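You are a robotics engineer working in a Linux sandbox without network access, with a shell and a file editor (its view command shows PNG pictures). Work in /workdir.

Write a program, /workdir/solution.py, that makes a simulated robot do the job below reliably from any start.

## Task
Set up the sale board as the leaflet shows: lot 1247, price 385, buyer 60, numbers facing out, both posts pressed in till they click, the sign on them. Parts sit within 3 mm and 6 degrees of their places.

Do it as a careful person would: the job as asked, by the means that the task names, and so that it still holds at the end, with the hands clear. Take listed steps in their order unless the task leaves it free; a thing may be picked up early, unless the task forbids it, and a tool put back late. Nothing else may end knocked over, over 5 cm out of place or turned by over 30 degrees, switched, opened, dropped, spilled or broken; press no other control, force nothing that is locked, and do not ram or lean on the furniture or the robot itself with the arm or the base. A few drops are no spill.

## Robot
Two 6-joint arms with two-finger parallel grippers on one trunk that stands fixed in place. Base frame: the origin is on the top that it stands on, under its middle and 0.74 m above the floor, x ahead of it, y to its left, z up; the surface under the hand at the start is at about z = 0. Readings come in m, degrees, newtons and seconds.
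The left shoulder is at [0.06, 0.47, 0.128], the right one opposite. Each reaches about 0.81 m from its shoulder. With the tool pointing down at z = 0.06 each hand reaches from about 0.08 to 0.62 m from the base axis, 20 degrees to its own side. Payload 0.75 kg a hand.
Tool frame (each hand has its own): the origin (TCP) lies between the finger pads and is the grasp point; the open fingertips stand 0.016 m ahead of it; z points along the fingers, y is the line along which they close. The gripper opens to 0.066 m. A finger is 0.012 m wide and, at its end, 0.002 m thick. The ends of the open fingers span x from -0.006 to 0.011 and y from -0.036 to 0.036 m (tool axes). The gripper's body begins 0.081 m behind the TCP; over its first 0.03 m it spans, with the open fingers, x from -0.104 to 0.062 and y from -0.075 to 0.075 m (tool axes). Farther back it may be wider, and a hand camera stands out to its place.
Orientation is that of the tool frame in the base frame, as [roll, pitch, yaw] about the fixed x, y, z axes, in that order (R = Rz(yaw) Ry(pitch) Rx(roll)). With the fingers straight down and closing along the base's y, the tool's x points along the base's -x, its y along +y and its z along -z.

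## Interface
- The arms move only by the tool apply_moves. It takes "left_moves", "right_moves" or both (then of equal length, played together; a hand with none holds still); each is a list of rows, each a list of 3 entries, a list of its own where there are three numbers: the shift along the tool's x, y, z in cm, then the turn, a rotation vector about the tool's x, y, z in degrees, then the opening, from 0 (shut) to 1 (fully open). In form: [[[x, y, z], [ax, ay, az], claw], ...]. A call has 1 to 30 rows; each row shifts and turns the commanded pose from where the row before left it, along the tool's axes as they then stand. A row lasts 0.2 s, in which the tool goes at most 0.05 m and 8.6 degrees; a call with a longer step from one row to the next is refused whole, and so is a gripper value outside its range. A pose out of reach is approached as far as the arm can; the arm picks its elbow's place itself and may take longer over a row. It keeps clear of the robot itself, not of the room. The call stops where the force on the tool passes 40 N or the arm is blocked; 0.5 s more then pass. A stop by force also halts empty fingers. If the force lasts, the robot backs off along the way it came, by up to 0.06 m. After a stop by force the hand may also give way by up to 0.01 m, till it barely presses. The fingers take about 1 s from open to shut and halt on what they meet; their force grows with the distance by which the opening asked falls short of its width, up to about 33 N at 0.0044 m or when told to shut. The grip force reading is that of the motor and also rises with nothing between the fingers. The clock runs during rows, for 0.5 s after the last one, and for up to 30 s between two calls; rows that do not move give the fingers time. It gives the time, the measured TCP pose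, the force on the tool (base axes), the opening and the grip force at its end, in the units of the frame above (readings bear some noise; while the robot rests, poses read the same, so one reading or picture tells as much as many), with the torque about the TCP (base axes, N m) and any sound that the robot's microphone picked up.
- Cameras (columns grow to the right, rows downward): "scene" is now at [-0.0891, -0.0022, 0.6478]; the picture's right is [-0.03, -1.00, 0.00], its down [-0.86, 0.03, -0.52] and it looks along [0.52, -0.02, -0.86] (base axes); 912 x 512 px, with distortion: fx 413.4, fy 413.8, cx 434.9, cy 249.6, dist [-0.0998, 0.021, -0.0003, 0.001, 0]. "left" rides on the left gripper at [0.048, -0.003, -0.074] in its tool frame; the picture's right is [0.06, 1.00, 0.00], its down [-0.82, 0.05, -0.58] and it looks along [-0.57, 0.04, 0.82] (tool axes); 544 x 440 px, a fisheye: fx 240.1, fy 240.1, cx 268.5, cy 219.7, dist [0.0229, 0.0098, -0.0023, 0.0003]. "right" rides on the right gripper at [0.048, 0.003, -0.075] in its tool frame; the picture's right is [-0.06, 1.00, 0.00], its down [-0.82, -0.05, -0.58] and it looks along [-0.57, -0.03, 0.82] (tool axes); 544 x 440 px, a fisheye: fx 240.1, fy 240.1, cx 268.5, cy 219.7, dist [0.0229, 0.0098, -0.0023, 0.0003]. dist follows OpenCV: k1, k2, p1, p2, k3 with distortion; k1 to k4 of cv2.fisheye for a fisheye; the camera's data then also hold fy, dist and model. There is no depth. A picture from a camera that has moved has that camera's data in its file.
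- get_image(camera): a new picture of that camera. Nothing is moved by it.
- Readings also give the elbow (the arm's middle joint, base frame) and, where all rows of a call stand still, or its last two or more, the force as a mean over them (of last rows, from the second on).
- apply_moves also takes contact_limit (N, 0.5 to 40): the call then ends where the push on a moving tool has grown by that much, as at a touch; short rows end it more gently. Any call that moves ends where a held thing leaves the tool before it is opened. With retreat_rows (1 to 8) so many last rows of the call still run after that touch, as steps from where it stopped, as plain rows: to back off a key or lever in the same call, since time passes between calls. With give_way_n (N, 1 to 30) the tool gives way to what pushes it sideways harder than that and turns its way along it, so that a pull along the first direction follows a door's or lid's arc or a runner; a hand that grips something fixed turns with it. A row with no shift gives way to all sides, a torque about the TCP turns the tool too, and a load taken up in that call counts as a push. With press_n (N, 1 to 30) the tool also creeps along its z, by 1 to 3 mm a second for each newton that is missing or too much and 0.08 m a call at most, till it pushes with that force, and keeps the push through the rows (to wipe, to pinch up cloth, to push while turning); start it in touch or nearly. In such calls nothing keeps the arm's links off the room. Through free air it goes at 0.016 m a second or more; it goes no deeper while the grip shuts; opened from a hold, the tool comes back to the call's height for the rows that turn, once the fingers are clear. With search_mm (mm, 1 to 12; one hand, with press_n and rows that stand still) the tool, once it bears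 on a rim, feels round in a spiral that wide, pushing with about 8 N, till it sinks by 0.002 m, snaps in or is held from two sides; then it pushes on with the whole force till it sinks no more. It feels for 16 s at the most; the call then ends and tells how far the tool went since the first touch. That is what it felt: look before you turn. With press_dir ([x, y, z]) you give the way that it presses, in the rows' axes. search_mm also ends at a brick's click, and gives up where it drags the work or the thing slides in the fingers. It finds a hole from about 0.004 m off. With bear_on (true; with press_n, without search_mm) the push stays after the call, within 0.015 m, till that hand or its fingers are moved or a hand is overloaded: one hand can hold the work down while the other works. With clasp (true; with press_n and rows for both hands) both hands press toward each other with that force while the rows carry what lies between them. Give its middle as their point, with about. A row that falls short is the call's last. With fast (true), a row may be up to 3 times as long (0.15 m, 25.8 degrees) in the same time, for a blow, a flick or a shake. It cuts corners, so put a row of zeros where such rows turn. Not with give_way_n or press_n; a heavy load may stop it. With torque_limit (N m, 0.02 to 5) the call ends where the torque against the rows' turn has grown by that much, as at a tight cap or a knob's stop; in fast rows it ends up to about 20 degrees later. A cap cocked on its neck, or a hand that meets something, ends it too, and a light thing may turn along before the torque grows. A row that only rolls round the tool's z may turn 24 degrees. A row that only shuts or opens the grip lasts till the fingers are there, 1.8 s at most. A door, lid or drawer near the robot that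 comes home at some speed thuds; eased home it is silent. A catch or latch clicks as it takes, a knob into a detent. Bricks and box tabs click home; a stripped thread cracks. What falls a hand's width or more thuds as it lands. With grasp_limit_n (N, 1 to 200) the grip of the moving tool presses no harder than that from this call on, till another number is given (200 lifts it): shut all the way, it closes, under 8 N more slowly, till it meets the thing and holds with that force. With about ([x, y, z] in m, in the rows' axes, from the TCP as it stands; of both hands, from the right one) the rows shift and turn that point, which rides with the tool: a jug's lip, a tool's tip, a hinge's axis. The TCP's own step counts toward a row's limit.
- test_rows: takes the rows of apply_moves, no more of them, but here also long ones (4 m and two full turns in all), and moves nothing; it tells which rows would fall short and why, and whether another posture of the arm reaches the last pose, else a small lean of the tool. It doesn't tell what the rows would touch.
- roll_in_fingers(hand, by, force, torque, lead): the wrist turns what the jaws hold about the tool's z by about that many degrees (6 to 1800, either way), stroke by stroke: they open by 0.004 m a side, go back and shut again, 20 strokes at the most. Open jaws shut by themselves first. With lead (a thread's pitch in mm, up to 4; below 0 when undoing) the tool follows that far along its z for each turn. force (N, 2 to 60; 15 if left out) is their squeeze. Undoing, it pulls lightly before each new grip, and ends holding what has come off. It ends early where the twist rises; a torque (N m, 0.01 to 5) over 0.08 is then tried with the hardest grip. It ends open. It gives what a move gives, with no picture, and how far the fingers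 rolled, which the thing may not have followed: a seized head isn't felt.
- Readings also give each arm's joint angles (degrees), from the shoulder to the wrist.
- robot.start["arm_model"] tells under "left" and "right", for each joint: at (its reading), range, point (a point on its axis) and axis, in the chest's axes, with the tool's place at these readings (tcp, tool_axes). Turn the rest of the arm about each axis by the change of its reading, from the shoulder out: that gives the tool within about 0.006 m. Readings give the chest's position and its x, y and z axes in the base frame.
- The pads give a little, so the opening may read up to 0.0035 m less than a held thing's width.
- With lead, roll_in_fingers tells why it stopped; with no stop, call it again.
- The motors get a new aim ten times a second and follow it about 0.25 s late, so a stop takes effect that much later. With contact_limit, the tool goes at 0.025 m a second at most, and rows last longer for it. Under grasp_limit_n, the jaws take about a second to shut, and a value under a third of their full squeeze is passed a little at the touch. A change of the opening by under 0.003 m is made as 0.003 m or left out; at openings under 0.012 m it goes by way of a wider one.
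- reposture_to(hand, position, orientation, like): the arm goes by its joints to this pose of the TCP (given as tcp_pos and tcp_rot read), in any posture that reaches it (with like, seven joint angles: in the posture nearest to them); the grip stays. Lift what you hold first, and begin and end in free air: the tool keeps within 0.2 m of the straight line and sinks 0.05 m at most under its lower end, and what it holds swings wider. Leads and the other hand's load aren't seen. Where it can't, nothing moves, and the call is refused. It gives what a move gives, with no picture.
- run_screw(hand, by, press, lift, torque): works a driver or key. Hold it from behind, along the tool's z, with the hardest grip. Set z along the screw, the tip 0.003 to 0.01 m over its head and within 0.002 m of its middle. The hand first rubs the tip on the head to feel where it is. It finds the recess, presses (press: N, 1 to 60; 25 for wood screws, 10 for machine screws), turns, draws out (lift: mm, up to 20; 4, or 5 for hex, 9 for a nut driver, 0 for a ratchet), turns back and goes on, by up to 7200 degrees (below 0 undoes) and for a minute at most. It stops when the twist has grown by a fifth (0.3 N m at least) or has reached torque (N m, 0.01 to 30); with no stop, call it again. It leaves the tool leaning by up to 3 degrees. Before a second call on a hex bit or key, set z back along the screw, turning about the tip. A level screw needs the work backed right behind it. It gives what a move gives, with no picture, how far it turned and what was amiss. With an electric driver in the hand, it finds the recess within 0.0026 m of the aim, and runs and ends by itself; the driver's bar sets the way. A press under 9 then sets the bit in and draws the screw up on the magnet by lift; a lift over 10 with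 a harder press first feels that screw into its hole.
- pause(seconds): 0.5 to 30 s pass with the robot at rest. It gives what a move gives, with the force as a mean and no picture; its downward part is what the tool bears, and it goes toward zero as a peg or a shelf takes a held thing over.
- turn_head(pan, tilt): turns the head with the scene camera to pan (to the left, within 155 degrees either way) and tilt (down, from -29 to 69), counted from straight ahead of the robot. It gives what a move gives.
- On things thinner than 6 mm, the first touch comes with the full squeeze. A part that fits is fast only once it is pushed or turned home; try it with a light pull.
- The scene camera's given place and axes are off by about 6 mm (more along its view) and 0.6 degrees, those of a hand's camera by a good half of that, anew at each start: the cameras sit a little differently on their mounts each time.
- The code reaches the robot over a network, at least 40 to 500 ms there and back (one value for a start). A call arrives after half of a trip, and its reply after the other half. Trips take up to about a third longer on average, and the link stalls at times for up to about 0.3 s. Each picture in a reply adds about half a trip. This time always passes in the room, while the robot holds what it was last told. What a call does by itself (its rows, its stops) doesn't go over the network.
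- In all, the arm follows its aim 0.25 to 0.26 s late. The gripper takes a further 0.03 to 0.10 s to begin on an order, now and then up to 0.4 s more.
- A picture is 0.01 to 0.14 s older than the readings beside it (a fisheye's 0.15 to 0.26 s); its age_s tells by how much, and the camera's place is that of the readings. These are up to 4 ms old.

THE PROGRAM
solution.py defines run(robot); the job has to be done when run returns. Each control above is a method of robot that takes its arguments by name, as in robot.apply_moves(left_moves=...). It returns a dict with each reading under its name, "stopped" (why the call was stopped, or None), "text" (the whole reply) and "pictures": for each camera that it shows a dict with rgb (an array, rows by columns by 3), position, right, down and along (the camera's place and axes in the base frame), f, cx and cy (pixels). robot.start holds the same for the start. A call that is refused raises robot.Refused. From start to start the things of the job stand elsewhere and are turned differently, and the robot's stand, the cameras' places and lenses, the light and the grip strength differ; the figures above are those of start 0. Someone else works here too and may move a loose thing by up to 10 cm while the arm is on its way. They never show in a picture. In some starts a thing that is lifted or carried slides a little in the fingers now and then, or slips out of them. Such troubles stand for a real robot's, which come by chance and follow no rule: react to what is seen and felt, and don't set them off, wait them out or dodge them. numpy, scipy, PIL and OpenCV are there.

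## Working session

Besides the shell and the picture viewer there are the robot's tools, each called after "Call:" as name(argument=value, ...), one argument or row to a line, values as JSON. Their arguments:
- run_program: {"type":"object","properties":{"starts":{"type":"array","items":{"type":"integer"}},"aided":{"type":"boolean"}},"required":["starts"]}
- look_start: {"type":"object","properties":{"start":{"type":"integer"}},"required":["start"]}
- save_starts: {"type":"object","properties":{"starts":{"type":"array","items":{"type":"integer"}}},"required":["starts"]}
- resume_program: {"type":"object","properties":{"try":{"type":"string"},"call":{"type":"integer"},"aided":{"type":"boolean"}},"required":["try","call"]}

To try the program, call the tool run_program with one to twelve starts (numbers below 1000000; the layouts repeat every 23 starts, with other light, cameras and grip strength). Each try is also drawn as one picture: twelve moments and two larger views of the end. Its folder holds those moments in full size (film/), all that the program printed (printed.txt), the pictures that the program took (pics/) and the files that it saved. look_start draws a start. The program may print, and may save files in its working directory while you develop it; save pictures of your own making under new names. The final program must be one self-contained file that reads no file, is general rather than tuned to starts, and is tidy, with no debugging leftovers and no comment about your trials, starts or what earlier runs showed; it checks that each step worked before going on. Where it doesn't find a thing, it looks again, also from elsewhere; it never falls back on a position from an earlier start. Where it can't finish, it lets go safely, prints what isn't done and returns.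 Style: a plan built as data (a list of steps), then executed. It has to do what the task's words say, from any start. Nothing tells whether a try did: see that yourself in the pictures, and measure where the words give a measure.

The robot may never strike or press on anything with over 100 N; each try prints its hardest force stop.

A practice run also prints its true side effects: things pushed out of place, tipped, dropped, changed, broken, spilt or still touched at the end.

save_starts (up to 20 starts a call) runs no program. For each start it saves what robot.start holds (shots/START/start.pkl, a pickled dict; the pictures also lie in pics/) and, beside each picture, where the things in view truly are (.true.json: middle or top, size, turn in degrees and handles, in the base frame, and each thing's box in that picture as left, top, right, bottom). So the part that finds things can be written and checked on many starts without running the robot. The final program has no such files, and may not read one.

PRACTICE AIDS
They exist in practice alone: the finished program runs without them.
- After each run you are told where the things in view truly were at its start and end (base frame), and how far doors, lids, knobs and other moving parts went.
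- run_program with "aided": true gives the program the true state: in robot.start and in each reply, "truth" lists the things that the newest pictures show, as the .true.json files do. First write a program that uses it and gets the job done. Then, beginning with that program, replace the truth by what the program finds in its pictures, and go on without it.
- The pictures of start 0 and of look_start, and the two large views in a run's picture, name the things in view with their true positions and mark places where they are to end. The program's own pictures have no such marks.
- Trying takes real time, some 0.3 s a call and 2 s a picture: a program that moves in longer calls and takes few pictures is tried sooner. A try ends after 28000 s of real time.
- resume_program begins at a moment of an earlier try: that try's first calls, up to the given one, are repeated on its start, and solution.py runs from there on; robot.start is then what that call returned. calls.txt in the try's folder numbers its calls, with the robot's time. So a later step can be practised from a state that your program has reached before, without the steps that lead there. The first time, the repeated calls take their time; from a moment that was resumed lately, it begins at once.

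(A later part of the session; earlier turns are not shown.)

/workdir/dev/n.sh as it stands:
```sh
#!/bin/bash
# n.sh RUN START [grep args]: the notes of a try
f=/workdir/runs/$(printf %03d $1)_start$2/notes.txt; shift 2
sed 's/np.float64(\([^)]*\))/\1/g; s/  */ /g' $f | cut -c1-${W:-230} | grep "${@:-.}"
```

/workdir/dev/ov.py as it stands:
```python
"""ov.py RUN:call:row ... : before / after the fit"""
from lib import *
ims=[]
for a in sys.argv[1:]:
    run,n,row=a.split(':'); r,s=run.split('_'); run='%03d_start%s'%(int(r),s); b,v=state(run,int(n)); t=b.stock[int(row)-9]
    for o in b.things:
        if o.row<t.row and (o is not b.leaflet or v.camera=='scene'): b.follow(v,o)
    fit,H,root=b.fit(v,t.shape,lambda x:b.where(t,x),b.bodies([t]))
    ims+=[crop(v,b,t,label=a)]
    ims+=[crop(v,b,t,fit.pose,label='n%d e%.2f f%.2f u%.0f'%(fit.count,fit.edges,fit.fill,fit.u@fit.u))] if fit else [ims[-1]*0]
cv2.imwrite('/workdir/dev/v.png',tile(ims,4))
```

```bash
cd /workdir; cat src/30_view.py; cut -c1-160 src/35_digits.py
```

```text
# ---------------------------------------------------------------- pictures

# Where a pixel may show each paint, by the logarithms of red and of blue over green, and by its green.
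HUES = dict(mat=lambda r, b, g: (r < -.13) & (b < .03) & (g > 30),
            wood=lambda r, b, g: (b < -.2) & (r > .03 - .25 * b),
            white=lambda r, b, g: (abs(r + .03) < .11) & (abs(b + .055) < .125) & (g > 70),
            yellow=lambda r, b, g: (b < -.24) & (r > -.08) & (r < .07 - .22 * b),
            blue=lambda r, b, g: (r < -.15) & (b > .08),
            red=lambda r, b, g: (r > .3) & (b > -.25),
            brass=lambda r, b, g: (r > -.1) & (b < -.42),
            pine=lambda r, b, g: (r > 0) & (r < .34) & (b < -.15) & (b > -.8),
            robot=lambda r, b, g: (g < 70) & (abs(r) < .3) & (abs(b) < .3))
RANDOM = np.random.default_rng(0)

Marks = namedtuple('Marks', 'points pixels normals tints shades doubts shares')
Fit = namedtuple('Fit', 'pose u information count edges fill')


def tint_change(one, other):
    """The least change of tint between two paints, or none if it is too slight to tell."""
    changes = (unit(np.linspace(*one, 20))[:, None] - unit(np.linspace(*other, 20))).reshape(-1, 3)
    return changes[norm(changes).argmin()] * (norm(changes).min() > .04)


TINT_CHANGES = np.array([[tint_change(one, other) for other in PALETTE] for one in PALETTE])


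class View:
    """A picture with its lens, its colours balanced on the green mat. `eye` is its camera's pose."""

    def __init__(self, camera, picture, balances, mat=None):
        self.camera, self.fisheye, self.k = camera, picture['model'] == 'fisheye', np.array(picture['dist'], float)
        self.focal, self.centre = np.array([picture['f'], picture['fy']]), np.array([picture['cx'], picture['cy']])
        axes = Rotation.from_matrix(np.c_[picture['right'], picture['down'], picture['along']])
        self.eye = self.told = pose(picture['position'], axes.as_matrix())
        rgb = cv2.GaussianBlur(picture['rgb'].astype(np.float32), (0, 0), .7) + 1
        r, g, b = rgb.transpose(2, 0, 1)
        green = (g * g > 1.25 * r * b) & (g > 1.05 * r) & (g > b) & (g > 40)
        if green.mean() > (.2 if camera in balances else .02):
            balances[camera] = (PALETTE[MAT, 0] / np.median(rgb[green], 0)).astype(np.float32)
        self.rgb = rgb * balances.get(camera, 1)
        r, g, b = self.rgb.transpose(2, 0, 1)
        r, b = np.log(r / g), np.log(b / g)
        self.hues = np.array([HUES[paint](r, b, g) for paint in PAINTS])
        self.size, self.slopes, self.mat = np.array(g.shape[::-1]), {}, mat

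    def project(self, points):
        """The pixels of points in the base frame; those outside the field get pixels far off."""
        p, k = (points - self.eye[:3, 3]) @ self.eye[:3, :3], self.k
        inside = p[..., 2:] > (.47 if self.fisheye else .4) * norm(p)[..., None]
        xy = p[..., :2] / np.where(inside, p[..., 2:], 1)
        r2 = (xy * xy).sum(-1, keepdims=True) + 1e-18
        if self.fisheye:
            angle = np.arctan(np.sqrt(r2))
            xy = xy * angle * np.polyval([*k[::-1], 1], angle * angle) / np.sqrt(r2)
        else:
            xy = xy * (np.polyval([k[4], k[1], k[0], 1], r2) + 2 * (xy @ k[[3, 2]])[..., None]) + r2 * k[[3, 2]]
        return np.where(inside, xy * self.focal + self.centre, -1e4)

    def rays(self, pixels):
        matrix = np.array([[self.focal[0], 0, self.centre[0]], [0, self.focal[1], self.centre[1]], [0, 0, 1]])
        xy = (cv2.fisheye if self.fisheye else cv2).undistortPoints(pixels[:, None].astype(float), matrix, self.k)
        return unit(np.c_[xy[:, 0], np.ones(len(xy))]) @ self.eye[:3, :3].T

    def on_level(self, rays, height):
        """Where rays meet the level at that height."""
        return self.eye[:3, 3] + rays * (height - self.eye[2, 3]) / np.minimum(rays[..., 2:], -1e-3)

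    def over_mat(self, points):
        return ((points > self.mat.min(0)) & (points < self.mat.max(0)))[..., :2].all(-1)

    def holds(self, pixels, margin=4):
        return ((pixels > margin) & (pixels < self.size - 1 - margin)).all(-1)

    def cells(self, pixels):
        """The rows and columns of pixels, for indexing."""
        nearest = np.clip(np.round(pixels), 0, self.size - 1).astype(int)
        return nearest[..., 1], nearest[..., 0]

    def colours(self, pixels):
        x, y = np.moveaxis(pixels.astype(np.float32), -1, 0)
        return cv2.remap(self.rgb, x, y, cv2.INTER_LINEAR, borderMode=cv2.BORDER_REPLICATE)

    def slope(self, blur):
        """The slopes, along the columns and the rows, of the blurred picture's tint and of its shade."""
        if blur not in self.slopes:
            soft = cv2.GaussianBlur(self.rgb, (0, 0), blur)
            soft = np.dstack([unit(soft), np.log(norm(soft) + 20)])
            self.slopes[blur] = np.stack([cv2.Sobel(soft, -1, 1, 0), cv2.Sobel(soft, -1, 0, 1)], 2) * (blur / 3.2)
        return self.slopes[blur]

    def cover(self, corners):
        """The pixels that a convex solid covers."""
        chords = corners[:, None, None] + np.linspace(0, .5, 7)[:, None] * (corners - corners[:, None])[:, :, None]
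        pixels = self.project(chords.reshape(-1, 3))
        pixels, mask = pixels[pixels[:, 0] > -1e3], np.zeros(self.size[::-1], np.uint8)
        if len(pixels) > 2:
            cv2.fillConvexPoly(mask, cv2.convexHull(np.round(pixels).astype(np.int32)), 1)
        return cv2.dilate(mask, np.ones((5, 5), np.uint8)) > 0


def anneal(score, first, jitter, rounds):
    """Hill climbing by a swarm, in steps that halve from round to round; gives the swarm, the best first."""
    swarm = first
    for n in range(rounds):
        best = swarm[np.argsort(-score(swarm, n))[:len(first) // 25]]
        swarm = np.vstack([best, *(best + RANDOM.normal(size=(12,) + best.shape) * jitter / 2 ** n)])
    return swarm[np.argsort(-score(swarm, rounds))]


def edge_marks(view, shape, T, others):
    """Points on those edges of a shape that should show. Each has the change of tint expected across it, the
    weights of a rise and of a fall in shade, the variance of its place and its share in fixing each axis."""
    origin, focal = view.eye[:3, 3], view.focal[0]
    a, b, one, other = shape.edges.transpose(1, 0, 2)
    eye = apply(inv(T), origin)[0]
    facing = (((eye - a) * one).sum(1) > 0).astype(int) + (((eye - a) * other).sum(1) > 0)
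    rim = np.arange(len(a)) >= len(shape.edge_paints)
    shown = (facing == 1) | (facing == 2) & (rim | ((one * other).sum(1) < .8))
    lengths = shown * norm(np.cross(unit(eye - a), unit(eye - b))) * focal
    counts = np.diff(np.round(np.cumsum(lengths / 4)), prepend=0).astype(int)
    edge = np.repeat(np.arange(len(a)), counts)
    along = (np.arange(len(edge)) - np.repeat(np.cumsum(counts) - counts, counts) + .5) / counts[edge]
    bisector, grazed = one + other, unit(np.cross(b - a, eye - a))
    grazed = np.where(facing[:, None] == 1, grazed * np.sign((grazed * bisector).sum(1))[:, None], unit(bisector))
    eased = shape.eased * (grazed - 2 * bisector / norm(bisector)[:, None] ** 2)
    points = (a + eased)[edge] + (b - a)[edge] * along[:, None]
    inside = view.holds(view.project(apply(T, points)))
    edge, points = edge[inside], points[inside]

    spots, tangents = apply(T, points), unit((b - a)[edge]) @ T[:3, :3].T
    rays, ranges, pixels = unit(spots - origin), norm(spots - origin), view.project(spots)
    across = unit(np.cross(rays, tangents))
    normals = unit(view.project(spots + 1e-5 * tangents) - pixels)[:, ::-1] * (-1, 1)
    normals *= np.sign(((view.project(spots + 1e-5 * across) - pixels) * normals).sum(1))[:, None]
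    fan = unit(rays + np.array([0, 2, -2])[:, None, None] * across / focal)
    fan[0] = unit(apply(T, points + (.1 * MM * bisector - eased)[edge]) - origin)
    depth, owner, paint, colour = (v.reshape(3, len(edge), *v.shape[1:])
                                   for v in Solids([(shape, T)] + others).cast(origin, fan.reshape(-1, 3)))
    beyond = (owner < 0) & ~view.over_mat(view.on_level(fan, 0))
    paint[beyond], colour[beyond] = WHITE, ROOM_COLOUR
    hidden = (depth[0] < ranges - 1.5 * MM) | ((owner > 0) & (depth < ranges))[1:].any(0)
    rim = rim[edge]
    hidden |= rim & ((depth < ranges - 12 * MM) | (owner > 0))[1:].any(0)
    inward = (np.cross(T[:3, 2], tangents) * across).sum(1) > 0
    colour[1, rim & inward] *= .6
    colour[2, rim & ~inward] *= .6
    tints, rises = TINT_CHANGES[paint[1], paint[2]], norm(colour[1]) > norm(colour[2])
    shades = np.maximum(np.c_[rises, ~rises], .7 * (paint[1:] != WOOD).any(0)[:, None])
    keep = ~hidden & (tints.any(1) | (norm(colour[1] - colour[2]) > 35) & ~beyond[1:].any(0))
    doubts = .4 ** 2 + np.bincount(edge[keep], minlength=len(a))[edge] * (.25 ** 2 + (.2 * MM * focal / ranges) ** 2)
    shares = (1 - unit(b - a)[edge] ** 2) * np.where((owner[1] == 0) != (owner[2] == 0), 1, .4)[:, None]
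    return Marks(*(v[keep] for v in (points, pixels, normals, tints, shades, doubts, shares)))


def find_edges(view, marks, reach):
    """For each mark: the pixel of the best matching edge across it, and how plain that edge is (0 to 1).
    Where the tint should change, an edge counts only as far as it does."""
    steps = np.arange(-reach - 2, reach + 2.1, .5)
    across = marks.pixels[:, None] + steps[:, None] * marks.normals[:, None]
    tangents = marks.normals[:, None, ::-1] * (-1, 1)
    profile = sum(view.colours(across + s * tangents) for s in (-1.3, 0, 1.3)) / 3
    tint, wanted = (unit(profile) * unit(marks.tints)[:, None]).sum(2), norm(marks.tints)[:, None]
    change, rise = profile[:, 4:-2] - profile[:, 2:-4], norm(profile[:, 4:-2]) - norm(profile[:, 2:-4])
    tinted = norm(change) * np.clip((tint[:, 6:] - tint[:, :-6]) / (.35 * wanted + 1e-9), 0, 1)
    slope = .85 * np.where(wanted > 0, tinted, np.maximum(rise * marks.shades[:, :1], -rise * marks.shades[:, 1:]))
    before, here, after, steps = slope[:, :-2], slope[:, 1:-1], slope[:, 2:], steps[4:-4]
    worth = ((here >= before) & (here > after)) * np.clip(here, 0, 25) * np.exp(-.5 * (steps / (.8 * reach)) ** 2)
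    best = np.arange(len(worth)), worth.argmax(1)
    bow = np.minimum(before[best] - 2 * here[best] + after[best], -1e-6)
    offsets = steps[best[1]] + .25 * np.clip((before[best] - after[best]) / bow, -1, 1)
    return marks.pixels + offsets[:, None] * marks.normals, np.clip((here[best] - 2) / 10, 0, 1) * (worth[best] > 0)


def colour_fill(view, shape, T, others):
    """The share of a shape's pixels that have the paint expected there, or None if too little of it shows."""
    spots = apply(T, np.vstack([RANDOM.dirichlet(np.full(len(corners), 2 / len(corners)), count) @ corners
                                for corners, count in zip(shape.corners, np.where(shape.radii < .15, 150, 700))]))
    spots = spots[view.holds(view.project(spots))]
    _, owner, paint, _ = Solids([(shape, T)] + others).cast(view.eye[:3, 3], unit(spots - view.eye[:3, 3]))
    own = owner == 0
    return view.hues[(paint[own], *view.cells(view.project(spots[own])))].mean() if own.sum() > 25 else None


def merit(fit):
    return fit.edges + .2 * fit.fill - .004 * fit.u @ fit.u - 2 / fit.count if fit else -np.inf


def fit_shape(view, shape, T, others, root, guess=None, tries=3):
    """Fits the pose T @ twist(root @ u) to the picture, where u is standard normal beforehand."""
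    def pixels_at(u, points):
        return view.project(apply(T @ twist(u @ root.T), points))

    def sensitivity(u, marks):
        moved = pixels_at(u + 1e-4 * np.eye(6), marks.points) - pixels_at(u, marks.points)
        return np.clip((moved * marks.normals).sum(-1).T / 1e-4, -300, 300)

    def match(swarm, n):
        pixels = pixels_at(swarm, few.points)
        slopes = view.slope(2 ** int(np.clip(np.log2(spread) - 1 - n, 0, 3)))[view.cells(pixels)]
        steps = np.einsum('snac,na->snc', slopes, few.normals)
        tinted = np.tanh(1.5 * (steps[..., :3] * few.tints).sum(-1) / (norm(few.tints) ** 2 + 1e-9))
        shaded = np.tanh(3 * np.maximum(steps[..., 3] * few.shades[:, 0], -steps[..., 3] * few.shades[:, 1]))
        found = np.where(few.tints.any(1), tinted * (.7 + .3 * shaded), .6 * shaded)
        return (found * view.holds(pixels)).mean(1) - .003 * (swarm ** 2).sum(1)

    def refine(u):
        for reach in (4, 3, 2):
            marks = edge_marks(view, shape, T @ twist(root @ u), others)
            if len(marks.points) < 8:
                return None
            found, plain = find_edges(view, marks, reach)
            misses, J, step = ((marks.pixels - found) * marks.normals).sum(1), sensitivity(u, marks), np.zeros(6)
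            for _ in range(6):
                weights = plain / marks.doubts / (1 + ((misses + J @ step) / (.4 * reach)) ** 2) ** 2
                information = J.T * weights @ J
                step = -np.linalg.solve(information + np.eye(6), J.T * weights @ misses + u)
            u = u + step
        fitted = T @ twist(root @ u)
        close = 1 + .25 * MM * view.focal[0] / norm(fitted[:3, 3] - view.eye[:3, 3])
        met = (plain > .15) & (abs(misses + J @ step) < close)
        edges = ((met @ marks.shares + 3 * met.mean()) / (marks.shares.sum(0) + 3)).min()
        fill = colour_fill(view, shape, fitted, others)
        return None if fill is None else Fit(fitted, u, information, len(met), edges, fill)

    if guess is not None:
        return refine(np.linalg.solve(root, untwist(inv(T) @ guess)))
    marks = edge_marks(view, shape, T, others)
    if len(marks.points) < 8:
        return None
    few = Marks(*(v[::1 + len(marks.points) // 150] for v in marks))
    spread, best = np.percentile(norm(sensitivity(np.zeros(6), few)), 80), refine(np.zeros(6))
    for _ in range(tries if spread > 1.2 else 0):
        if best and best.edges > .9:
            break
        swarm = anneal(match, 1.2 * RANDOM.normal(size=(600, 6)), .6, int(min(np.log2(spread), 4)) + 1)
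        best = max(best, refine(swarm[0]), key=merit)
    return best


def likely_poses(view, shape, rest, known):
    """Poses on the mat, the likeliest first, at which a shape explains pixels that the known bodies don't."""
    covered, evidence = np.zeros(view.hues.shape, bool), np.zeros(view.hues.shape, np.float32)
    for body, T in known:
        for corners, paint in zip(body.corners, body.paints):
            covered[paint] |= view.cover(apply(T, corners))
    covered[WHITE] |= ~view.cover(view.mat)
    size = np.sort(shape.high - shape.low)
    inset = min(size[0] / 5, 10 * MM)
    for paint in set(shape.paints):
        signs = np.where(view.hues[paint] & ~covered[paint], 1., np.where(covered.any(0), 0., -1.))
        evidence[paint] = cv2.GaussianBlur(signs, (0, 0), 1)
    pixels = np.argwhere(evidence[shape.paints[0]] > 0)[:, ::-1]
    if len(pixels) < 15:
        return []
    middle = apply(rest, shape.middle)[0]
    spots = view.on_level(view.rays(pixels[RANDOM.integers(len(pixels), size=20000)]), middle[2])
    spots = spots[view.over_mat(spots)][:3000, :2]
    if len(spots) < 100:
        return []

    a, b, one, other = np.repeat(shape.edges[:len(shape.edge_paints)], 3, 0).transpose(1, 0, 2)
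    points, paints = a + (b - a) * np.resize([.17, .5, .83], len(a))[:, None], np.repeat(shape.edge_paints, 3)
    outward, lengths = inset * unit(one + other), np.sqrt(norm(b - a))

    def poses_of(swarm):
        return pose(swarm * (1, 1, 0)) @ turn(2, swarm[:, 2]) @ shift(*-middle[:2]) @ rest

    def match(swarm, _):
        T = poses_of(swarm)
        toward = apply(inv(T), view.eye[:3, 3]) - points
        outline = lengths * (((toward * one).sum(-1) > 0) != ((toward * other).sum(-1) > 0))
        inner, outer = (view.project(apply(T, points + s * outward)) for s in (-1, 1))
        gains = 1.5 * evidence[(paints, *view.cells(inner))] - evidence[(paints, *view.cells(outer))]
        return (gains * outline * view.holds(inner)).sum(1) / (outline.sum(1) + 1e-9)

    jitter = np.array([2 * inset, 2 * inset, 6 * inset / size[2]])
    swarm = anneal(match, np.c_[spots, RANDOM.uniform(-np.pi, np.pi, len(spots))], jitter, 3)
    swarm, picks = swarm[match(swarm, 0) > .4], []
    while len(swarm) and len(picks) < 8:
        picks.append(swarm[0])
        swarm = swarm[(norm(swarm[:, :2] - swarm[0, :2]) > 3 * inset) | (np.cos(swarm[:, 2] - swarm[0, 2]) < .9)]
    return poses_of(np.array(picks)) if picks else []
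# ---------------------------------------------------------------- reading

def bitmap(bits, columns):
    return np.unpackbits(np.frombuffer(bytes.fromhex(bits), np.uint8)).reshape(-1, columns).astype(float)


# The sign's lettering, in cells of 3 mm.
LETTERING = bitmap('f071ffe707dfc78f387ce0733b230c7344999876e07bc3030c630739d877e0f9e3030c'
                   '6303b1d877e0f873030c6300f1d867e79f33032c6304d99976ff9fe787e7c7078f3ffc', 80)
# The printed digits as bitmaps of 22 rows by 16 columns.
FONT = {'0': '07e01ff03ff83ffc7c3c7c3e781e781e781ef81ef81ef81e781e781e781e781e783e7c3c3ffc1ff80ff003c0',
        '1': '03c007e01fe03fe07be073e043e003e003e003e003e003e003e003e003e003e003e003e07fff7fff7fff0000',
        '2': '07e01ff83ffc3e3e7c1e781e001e001e003c007c00f801f003e007c00f801e003c007c007ffe7ffe7ffe0000',
        '3': '0fe01ff83ffc7c7c783e701e001e003c003c03f803f003f8007c003e001e001ef01ef81e7c3e7ffc3ff80fe0',
        '4': '007800fc00fc01fc03fc03bc073c0e3c0e3c1c3c183c383c703c703cf87effffffff007c003c003c003c0018',
        '5': '3ff87ffc7ff8780078007800780078007ff07ff87ffc783e003e001e001e001e001e703e7c7c7ff83ff00fe0',
        '6': '07f01ff81ffc3ffe7c3e7c0078007800fbf8fffcfffefc3ef81ef81ff81f781f7c1e7c3e3ffe1ffc0ff803e0',
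        '7': '3ff87ffe7ffe3ffe003c003c0078007800f001e001e003c003c007c0078007800f800f000f000f000f000600',
        '8': '0fe01ff83ffc7c3e783e781e781e7c3e3e7c1ff81ff83ffc7c3e781ef81ef81ff81f781e7c3e3ffc1ff807e0',
        '9': '07e01ff83ffc7c7c783e781ef81ef81e781e781e7c3e3ffe3ffe0f9e001e001e001e783c7c7c3ff81ff00fc0'}
GLYPHS = {digit: np.pad(bitmap(bits, 16), 4) for digit, bits in FONT.items()}
DIGITS = dict(white='1247', yellow='3589', blue='06')
# The four ways in which a block fills the same space, and its two printed faces, each with the size of a bitmap's cell.
TURNOVERS = np.array([np.eye(4), turn(2, np.pi)] + [shift(z=56 * MM) @ turn(axis, np.pi) for axis in (0, 1)])
PRINTS = ((shift(0, -.2 * MM, 56 * MM), .61 * MM), (shift(0, -9 * MM, 34.7 * MM) @ turn(0, 90 * DEG), 1.5 * MM))


def read_print(view, paint, T, face, cell, others):
    """How finely a face of the block at T is resolved, and for each digit its log odds against a blank face."""
    origin, P = view.eye[:3, 3], T @ face
    rows, columns = np.indices((30, 24))
    local = apply(face, np.c_[columns.ravel() - 11.5, 14.5 - rows.ravel(), np.zeros(rows.size)] * cell)
    spots, axes = apply(T, local), view.project(apply(P, np.array([[0, 0, 0], [cell, 0, 0], [0, -cell, 0]])))
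    if unit(origin - P[:3, 3]) @ P[:3, 2] < .15 or not view.holds(axes).all():
        return 0, 0
    pixels, pitch = view.project(spots), (axes[1:] - axes[0]).T
    haze = np.linalg.inv(pitch.T @ pitch) * 1.2 ** 2 + .4 ** 2 * np.eye(2)
    blur = np.sqrt(np.diag(haze))
    border = abs(face[:3, :2]) @ (1.3 * blur * cell + .5 * MM) - abs(face[:3, 2])
    usable = (abs(local - BLOCKS[paint].middle) < (BLOCKS[paint].high - BLOCKS[paint].middle - border)).all(1)
    usable &= view.holds(pixels)
    hidden = others.cast(origin, unit(spots - origin))[0] < norm(spots - origin) - 2 * MM
    usable &= cv2.dilate(hidden.reshape(30, 24).astype(np.uint8), np.ones((5, 5))).ravel() == 0
    if usable.mean() < .3 or view.hues[(list(PAINTS).index(paint), *view.cells(pixels[usable]))].mean() < .15:
        return 0, 0

    red = view.colours(pixels[None, usable])[0, :, 0]
    ink = red / (.6 * np.percentile(red, 95) + 60) if paint == 'blue' else -red / np.percentile(red, 85)
    shading = np.linalg.qr(np.c_[np.ones(rows.size), rows.ravel(), columns.ravel()][usable])[0]
    ink = ink - shading @ (shading.T @ ink)
    offsets = np.moveaxis(np.indices((17, 17))[::-1] - 8, 0, -1)
    slides = np.array(list(itertools.product(*np.outer(.5 * blur + .8 * MM / cell, [-1, -.5, 0, .5, 1]))))
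    kernels = [np.exp(-.5 * ((offsets - s) @ np.linalg.inv(haze) * (offsets - s)).sum(-1)) for s in slides]
    glyphs = np.dstack([GLYPHS[digit] for digit in DIGITS[paint]])
    models = np.array([cv2.filter2D(glyphs, -1, k / k.sum(), borderType=0).reshape(rows.size, -1)[usable].T
                       for k in kernels])
    models -= models @ shading @ shading.T
    gains = np.clip(models @ ink / ((models ** 2).sum(-1) + 1e-9), .35, 1.1)
    misfits = ((ink - gains[..., None] * models) ** 2).mean(-1).min(0)
    detail = usable.sum() / (2 * np.pi * np.sqrt(np.linalg.det(haze)) + 12)
    return detail, detail / 2 * np.log((ink.var() + .04 ** 2) / (misfits + .04 ** 2))


def upside_down(view, T):
    """Whether the lettering shows upside down on the sign at T."""
    rows, columns = np.indices(LETTERING.shape)
    side = np.sign(apply(inv(T), view.eye[:3, 3])[0, 1])
    pixels = view.project(apply(T, np.dstack([side * (118.5 - 3 * columns), 0 * rows + 9 * side, 34 - 3 * rows]) * MM))
    shown = view.holds(pixels)
    _, upright, inverted = np.corrcoef([view.colours(pixels)[shown, 1], LETTERING[shown], np.flip(LETTERING)[shown]])[0]
    note('lettering', upright, inverted)  #dev
    if not abs(upright - inverted) > .1:
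        raise Trouble('the sign cannot be read')
    return inverted > upright
```

```bash
cd /workdir/dev; OMP_NUM_THREADS=1 python ov.py 31_251:23:16 31_251:25:16 31_251:29:16 31_251:34:16 && echo done
```

```text
done
```

View /workdir/dev/v.png

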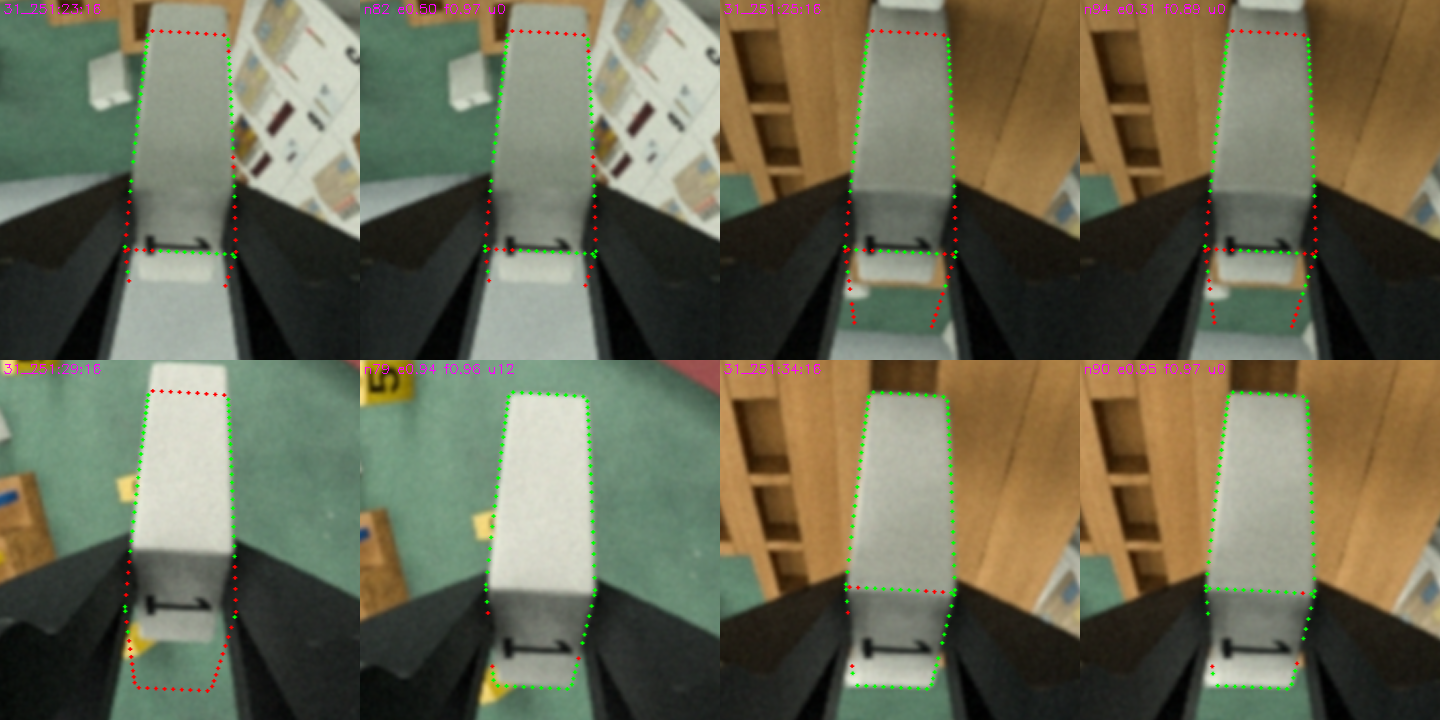

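```bash
cd /workdir/dev; cat ih.py | head -30; OMP_NUM_THREADS=1 python ih.py 31_251 2>&1 | head -30; W=170 ./n.sh 31 251 "miss\|TROUB\|=====" | head -50
```

```text
"""ih.py RUN row from to: the thing's pose relative to the hand over the looks"""
from lib import *
r,s=sys.argv[1].split('_'); run='%03d_start%s'%(int(r),s); row,a,z=map(int,sys.argv[2:5]); first=None
for n,cam,x,hands,things in pickle.load(open(f'/workdir/runs/{run}/snaps.pkl','rb')):
    if a<=n<=z:
        for kind,rw,T,seen,parent in things:
            if rw==row:
                tilt=T[:2,2]/DEG
                if parent in HANDS:
                    R=pose(-PAD)@inv(hands[parent])@T
                    if first is None: first=R
                    print(n,cam,seen,'in hand',untwist(R@inv(first))*np.repeat([1000,1/DEG],3),'tilt',tilt)
                else: print(n,cam,seen,parent,T[:3,3]/MM,'tilt',tilt)
Traceback (most recent call last):
  File "/workdir/dev/ih.py", line 3, in <module>
    r,s=sys.argv[1].split('_'); run='%03d_start%s'%(int(r),s); row,a,z=map(int,sys.argv[2:5]); first=None
                                                               ^^^^^^^
ValueError: not enough values to unpack (expected 3, got 0)
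[12 t=29.6] ===== the 1 of the lot
[23 t=52.6] miss left white 16 0.3 [(82, 0.5, 0.95, 0), (82, 0.49, 0.97, 0)]
[23 t=52.6] miss left white 16 14.999999999999998 [(82, 0.5, 0.95, 0), (84, 0.66, 0.99, 1)]
[25 t=55.9] miss left white 16 0.3 [(94, 0.3, 0.89, 0), (94, 0.31, 0.87, 0)]
[25 t=55.9] miss left white 16 14.999999999999998 [(94, 0.3, 0.89, 0), (93, 0.46, 0.89, 1)]
[25 t=55.9] TROUBLE the white block does not show where it should 
[29 t=66.6] ===== the 1 of the lot
[47 t=97.1] ===== the 2 of the lot
[70 t=132.3] ===== the 4 of the lot
[81 t=151.6] miss right blue 24 0.15 [(19, 0.73, 0.48, 0), (19, 0.76, 0.35, 0)]
[97 t=173.8] ===== the 7 of the lot
[148 t=250.8] ===== the 3 of the price
[167 t=290.8] ===== the 3 of the price
[197 t=334.8] ===== the 8 of the price
[199 t=343.6] miss right yellow 19 0.15 [(52, 0.75, 0.99, 0), (52, 0.97, 0.98, 1)]
[201 t=344.9] miss right sign 11 0.15 [(19, 0.52, 0.51, 3), (20, 0.55, 0.53, 1)]
[207 t=352.3] miss right blue 24 0.15 [(52, 0.5, 0.93, 1), (50, 0.85, 0.92, 0)]
[215 t=365.6] ===== the 8 of the price
[225 t=385.1] miss right yellow 22 0.3 [(92, 0.05, 0.98, 0), (74, 0.92, 1.0, 2)]
[235 t=402.2] ===== the 5 of the price
[237 t=407.1] miss left yellow 19 0.15 [(65, 0.65, 1.0, 2), (65, 0.98, 1.0, 0)]
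[251 t=431.9] ===== the 5 of the price
[278 t=477.4] ===== the 6 of the buyer
[301 t=513.8] ===== the 0 of the buyer
[318 t=545.4] ===== the 0 of the buyer
[334 t=574.0] miss right blue 23 0.3 [(103, 0.78, 0.91, 0), (94, 0.96, 0.91, 0)]
[339 t=578.9] miss right board 9 0.15 [(63, 0.74, 0.97, 0), (63, 1.0, 0.95, 0)]
[347 t=593.2] ===== the left post
[370 t=634.8] ===== the left post
[384 t=661.5] ===== the right post
[406 t=698.3] ===== the right post
[418 t=719.9] ===== the sign
[436 t=748.3] ===== the sign
[449 t=768.9] miss right sign 11 0.3 [(56, 0.75, 0.99, 0), (55, 0.86, 1.0, 0)]
[449 t=768.9] miss right sign 11 14.999999999999998 [(56, 0.75, 0.99, 0), (54, 0.88, 1.0, 0)]
```

```bash
cd /workdir/dev; OMP_NUM_THREADS=1 python ih.py 31_251 16 15 47;  OMP_NUM_THREADS=1 python ih.py 31_251 22 215 235; cat t_up.py; OMP_NUM_THREADS=1 python t_up.py '031_*' | tail -30
```

```text
15 left True None [161.23  68.79  -0.01] tilt [-0.02 -0.03]
17 left True None [161.22  68.73  -0.03] tilt [-0.01 -0.04]
19 left True None [161.59  68.66  -0.04] tilt [-0.02 -0.03]
23 left True in hand [ 0. -0.  0.  0.  0.  0.] tilt [-9.5  10.05]
25 left False in hand [-0.02 -0.   -0.01  0.    0.   -0.  ] tilt [-0.18  0.29]
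27 scene False in hand [-0.01 -0.   -0.03  0.   -0.01  0.  ] tilt [28.91 -0.18]
29 left True in hand [ 6.16 -0.33 10.11  0.03 -0.06  0.05] tilt [35.48 19.78]
32 left True in hand [ 6.1  -0.24 10.25 -0.01 -0.09  0.13] tilt [-9.13 10.07]
34 left True in hand [ 5.96 -0.12 10.39  0.01  0.2   0.03] tilt [-0.27  0.12]
39 left True in hand [ 5.85 -0.09 10.62  0.    0.34 -0.06] tilt [ 0.26 -0.23]
45 left True board [423.52 -44.73  83.9 ] tilt [-0.56  0.73]
47 scene True board [423.49 -44.58  83.97] tilt [-0.56  0.55]
215 scene True None [ 183.35 -126.86   -0.01] tilt [-0.01  0.02]
217 right True None [ 183.35 -126.84   -0.02] tilt [-0.02  0.02]
219 right True None [ 183.35 -126.89   -0.03] tilt [-0.03  0.03]
223 right True in hand [0. 0. 0. 0. 0. 0.] tilt [-0.15 -0.11]
225 right True in hand [-0.26 -0.16 11.19  0.03 -0.18  0.01] tilt [-0.01 -0.23]
227 right True in hand [-0.38 -0.16 11.74  0.02 -0.23  0.02] tilt [ 0.01 -0.25]
233 right True board [ 375.35 -141.53   45.95] tilt [-0.49 -0.55]
235 scene True board [ 375.2  -141.65   45.96] tilt [-0.41 -0.41]
"""in-hand jumps accepted by vision vs truth"""
from lib import *
import re
def things_of(rep):
    tr=rep['truth']; return tr['things'] if isinstance(tr,dict) else tr
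for pat in sys.argv[1:]:
  for f in sorted(glob.glob(f'/workdir/runs/{pat}/notes.txt')):
    d=f[:-10]; S=pickle.load(open(d+'/snaps.pkl','rb')); L=pickle.load(open(d+'/log.pkl','rb')); N=open(f).read(); prev=None
    B=pickle.load(gzip.open(d+'/beliefs.pkl.gz'))
    for n,cam,x,hands,things in S:
        held=[t for t in things if t[4] in HANDS]
        if not held: continue
        kind,row,T,seen,h=held[0]; before=B[n]['stock'][row-9]['relative']; after=inv(hands[h])@T
        c=np.vstack(SHAPES[kind].corners); jump=norm(apply(after-before,c)).max()/MM
        if jump<1.8 or 'truth' not in L[n][2] or kind=='sign': continue
        m=SHAPES[kind].middle; cb,ca=apply(hands[h]@before,m)[0],apply(T,m)[0]
        t=min(things_of(L[n][2]),key=lambda t:norm(np.array(t['centre'])-ca))
        ms=re.findall(r'\[%d [^\]]*\] miss \w+ %s %d (\S+) (.*)'%(n,kind,row),N)
        tb,ta=np.degrees(np.arccos(min((hands[h]@before)[2,2],1))),np.degrees(np.arccos(min(T[2,2],1)))
        print(d[-12:].replace('start',''),n,kind,'j%.1f'%jump,'err %.1f>%.1f'%(norm(cb-t['centre'])/MM,norm(ca-t['centre'])/MM),'tilt %.0f>%.0f (%s)'%(tb,ta,t['tilt']),' '.join(re.sub(r'np.float\d+|[(),\[\]]','',b) +';' for a,b in ms[-2:]))
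031_242 67 white j5.8 err 6.6>4.7 tilt 0>0 (0) 74 0.69 0.87 2 73 0.96 0.86 1;
031_242 212 yellow j3.8 err 4.8>3.3 tilt 0>0 (1) 
031_242 274 blue j3.4 err 5.9>4.8 tilt 0>0 (0) 
031_243 197 yellow j3.0 err 3.8>2.6 tilt 7>7 (7) 
031_243 203 yellow j6.3 err 6.6>2.5 tilt 0>0 (1) 105 0.35 0.97 0 90 0.75 1.0 1;
031_243 242 blue j4.6 err 5.4>3.5 tilt 0>0 (1) 
031_244 250 yellow j11.5 err 3.4>3.6 tilt 0>12 (0) 77 0.65 0.97 1 90 0.9 0.98 1;
031_248 104 white j5.0 err 5.0>2.3 tilt 7>6 (6) 88 0.63 0.95 2 87 0.84 0.95 1; 88 0.63 0.95 2 88 0.91 0.95 1;
031_249 148 yellow j12.2 err 3.0>7.8 tilt 1>13 (1) 86 0.5 0.95 0 86 0.52 0.95 0; 86 0.5 0.95 0 101 0.77 0.92 1;
031_251 29 white j11.9 err 12.7>2.6 tilt 45>45 (45) 
031_251 225 yellow j11.3 err 12.1>4.9 tilt 0>0 (1) 92 0.05 0.98 0 74 0.92 1.0 2;
031_251 355 post j2.5 err 2.5>4.2 tilt 14>15 (16) 
031_252 23 white j2.5 err 3.1>2.1 tilt 14>14 (14) 
031_252 45 white j2.4 err 2.3>2.1 tilt 0>1 (0) 
031_252 63 white j2.8 err 2.2>2.2 tilt 0>1 (2) 
031_252 83 white j5.1 err 5.6>2.6 tilt 0>0 (1) 96 0.79 0.95 4 97 0.9 0.97 0;
031_252 257 blue j2.7 err 4.4>3.4 tilt 3>4 (3) 
```

```bash
cd /workdir/dev; W=170 ./n.sh 31 244 | awk -F'[[ ]' '$2>=236 && $2<=285'; OMP_NUM_THREADS=1 python ih.py 31_244 $(W=170 ./n.sh 31 244 "^\[250 .*miss" | head -1 | awk '{print $6}') 240 285; echo; W=170 ./n.sh 31 249 | awk -F'[[ ]' '$2>=136 && $2<=175'
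```

```text
[238 t=407.3] miss left sign 11 0.15 [(71, 0.73, 0.32, 0), (74, 0.83, 0.52, 2)]
[238 t=407.3] put yellow [ 0.23 0.05 -0.12 0.37 -0.7 0.2 ] (59, 1.0)
[240 t=412.8] miss scene sign 11 0.15 [(105, 0.12, 0.35, 1), (104, 0.85, 0.48, 2)]
[240 t=412.8] ===== the 5 of the price
[240 t=412.8] plan 10.5 [(0, 'l', 130, 3.7), (4, 'l', 10, 1.1), (4, 'l', 7, 0.1), (1, 'l', 7, 2.0)]
[240 t=412.8] plan 10.4 [(0, 'l', 130, 3.7), (161, 'l', 10, 1.1), (161, 'l', 7, 0.1), (1, 'l', 7, 2.0)]
[242 t=417.6] home 0 [-3.34 -1.4 -0.58] 3.82
[244 t=418.7] home 1 [-0.94 0.01 0.5 ] 0.99
[244 t=418.7] home 0 [-23.26 7.31 -40.21] 27.26
[246 t=420.7] home 1 [-0.2 0.53 -1.25] 0.77
[247 t=422.1] shut yellow 16.7 for 18.0
[248 t=423.6] plan 6.6 [(0, 'l', 480, 0.9), (2, 'l', 480, 1.0), (2, 'l', 7, 0.1), (1, 'l', 7, 2.0)]
[248 t=423.6] plan 6.6 [(0, 'l', 480, 0.9), (90, 'l', 480, 1.0), (90, 'l', 7, 0.1), (1, 'l', 7, 2.0)]
[250 t=427.6] miss left yellow 21 14.999999999999998 [(77, 0.65, 0.97, 1), (90, 0.9, 0.98, 1)]
[250 t=427.6] home 0 [-0.33 1.53 -2.05] 11.0
[252 t=429.4] home 1 [ 0.61 2.41 -0.09] 2.65
[252 t=429.4] home 0 [ 0.61 2.41 -33.09] 10.29
[254 t=431.0] home 1 [-1.43 1.83 0.01] 2.6
[255 t=432.2] lowered to 3.7 1.5 [-0. 1. 18.]
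[258 t=435.7] put yellow [-7.55 1.51 0.06 -0. -0.01 -0.58] (66, 0.97)
[260 t=441.0] ===== the 5 of the price
[260 t=441.0] plan 2.0 [(0, 'l', 7, 0.0), (1, 'l', 7, 2.0)]
[262 t=447.4] home 0 [-0.48 -0.38 0.28] 0.67
[262 t=447.4] home 0 [ -0.47 -0.38 -46.72] 14.06
[264 t=449.2] miss left yellow 21 0.15 [(97, 0.63, 0.99, 1), (96, 1.0, 1.0, 1)]
[264 t=449.2] home 1 [-0.77 1.15 -2.59] 1.97
[265 t=450.5] shut yellow 16.7 for 18.0
[266 t=452.1] plan 1.6 [(0, 'l', 480, 0.0), (1, 'l', 480, 1.6)]
[270 t=458.8] home 0 [-0.77 0.64 1.13] 1.11
[270 t=458.8] home 0 [ -0.77 0.64 -16.87] 5.17
[273 t=462.0] home 1 [-0.18 -0.5 0.35] 0.58
[274 t=465.9] entered 5.3 [-0.8 -0.7]
[275 t=467.2] lowered to -0.4 3 [ 5. -8. 13.]
[278 t=471.0] put yellow [ 0.08 0.29 -0.05 -0.39 -0.63 -0.57] (57, 0.95)
[280 t=476.0] ===== the 6 of the buyer
[280 t=476.0] plan 7.1 [(0, 'r', 6, 0.1), (168, 'r', 6, 0.8), (168, 'l', 22, 0.7), (1, 'l', 22, 1.9)]
[282 t=482.7] home 0 [-0.98 -0.53 1.22] 1.27
[282 t=482.7] home 0 [ -2.59 -8.69 -45.04] 16.34
[284 t=484.5] home 1 [-0.08 -1.47 0.65] 1.54
[285 t=485.8] shut blue 16.9 for 18.0
240 scene True None [142.26 358.97  -0.57] tilt [-0.1  -0.17]
242 left True None [142.2  358.88  -0.48] tilt [-0.11 -0.18]
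244 left True None [142.22 358.94  -0.53] tilt [-0.1  -0.24]
246 left True None [142.21 358.94  -0.55] tilt [-0.1  -0.24]
250 left True in hand [ 0. -0. -0.  0.  0.  0.] tilt [-2.45 11.37]
252 left True in hand [-0.01  0.06 -0.02  0.11 -0.03 -0.28] tilt [-0.16  0.23]
254 left True in hand [ 0.01  0.08 -0.07  0.18  0.04 -0.4 ] tilt [-0.16  0.31]
258 left True None [194.69 353.52   0.06] tilt [0.   0.01]
260 scene True None [194.76 354.06   0.07] tilt [-0.01 -0.01]
262 left True None [194.71 354.08   0.03] tilt [-0.01  0.01]
264 left True None [194.45 354.36  -1.03] tilt [-0.01  0.06]
268 left True in hand [ 3.68 -0.01 -0.07 -0.24 40.9  -0.12] tilt [-0.21  0.55]
270 left True in hand [ 3.74  0.05  0.   -0.27 40.93 -0.11] tilt [0.05 0.11]
273 left True in hand [ 3.76  0.05 -0.07 -0.29 40.94 -0.08] tilt [0.   0.19]
278 left True board [305.11  44.51  45.8 ] tilt [-0.35  0.75]
280 scene True board [304.98  44.59  45.77] tilt [-0.18  0.69]
282 right False board [304.96  44.6   45.78] tilt [-0.18  0.69]
284 right False board [304.96  44.6   45.78] tilt [-0.18  0.69]

[137 t=266.2] plan 10.1 [(0, 'l', 49, 2.0), (5, 'l', 49, 2.1), (5, 'l', 21, 0.2), (1, 'l', 21, 2.3)]
[137 t=266.2] plan 8.1 [(0, 'l', 25, 1.0), (176, 'l', 25, 1.1), (176, 'l', 21, 0.2), (1, 'l', 21, 2.3)]
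[140 t=274.8] home 0 [ 1.71 -0.4 2.38] 2.04
[140 t=274.8] home 0 [ 24.58 5.55 -38.24] 27.77
[143 t=277.8] home 1 [-0.94 -0.17 1.06] 1.02
[144 t=279.1] shut yellow 16.9 for 18.0
[145 t=280.9] plan 7.1 [(0, 'l', 480, inf), (2, 'l', 480, 1.1), (2, 'l', 21, 0.2), (1, 'l', 21, 2.3)]
[145 t=280.9] plan 7.1 [(0, 'l', 480, inf), (81, 'l', 480, 1.1), (81, 'l', 21, 0.2), (1, 'l', 21, 2.3)]
[148 t=290.3] miss left yellow 22 0.3 [(86, 0.5, 0.95, 0), (86, 0.52, 0.95, 0)]
[148 t=290.3] miss left yellow 22 14.999999999999998 [(86, 0.5, 0.95, 0), (101, 0.77, 0.92, 1)]
[148 t=290.3] home 0 [-1.62 -2.24 -2.98] 12.22
[150 t=292.6] home 1 [-0.9 -1.59 1.39] 2.02
[150 t=292.6] home 0 [ -0.9 -1.59 -31.61] 9.7
[152 t=295.1] home 1 [ 0.53 -0.14 0.18] 0.96
[153 t=296.7] lowered to 4.2 1.5 [ 8. -2. 12.]
[156 t=300.6] miss left yellow 22 0.15 [(73, 0.04, 0.84, 0), (72, 0.99, 0.87, 3)]
[156 t=300.6] put yellow [12.66 0.44 0.1 -0. -0.06 0.78] (72, 0.99)
[158 t=305.9] ===== the 3 of the price
[158 t=305.9] plan 2.3 [(0, 'l', 21, 0.1), (1, 'l', 21, 2.1)]
[160 t=311.3] home 0 [0.41 0.8 1.85] 1.12
[160 t=311.3] home 0 [ 6.05 6.73 -44.43] 16.16
[162 t=313.6] home 1 [0.56 0.52 1.94] 1.0
[163 t=315.0] shut yellow 16.8 for 18.0
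[164 t=316.8] plan 1.8 [(0, 'l', 480, 0.1), (1, 'l', 480, 1.8)]
[166 t=318.7] miss left yellow 22 14.999999999999998 [(112, 0.7, 1.0, 0), (111, 0.8, 1.0, 0)]
[168 t=322.2] home 0 [-0.21 1.41 1.61] 1.56
[168 t=322.2] home 0 [ -0.21 1.41 -16.39] 5.13
[170 t=324.8] home 1 [ 0.36 0.77 -1.07] 0.98
[171 t=330.0] entered 5.2 [-0.2 0.4]
[172 t=331.5] lowered to -0.2 3 [-2. 5. 7.]
[175 t=334.5] put yellow [-0.07 -0.15 -0.29 0.43 0.65 -0.47] (67, 0.96)
```

```bash
cd /workdir/dev; OMP_NUM_THREADS=1 python ov.py 31_244:250:21 31_244:254:21 31_249:148:22 31_249:152:22 && echo done
```

```text
done
```

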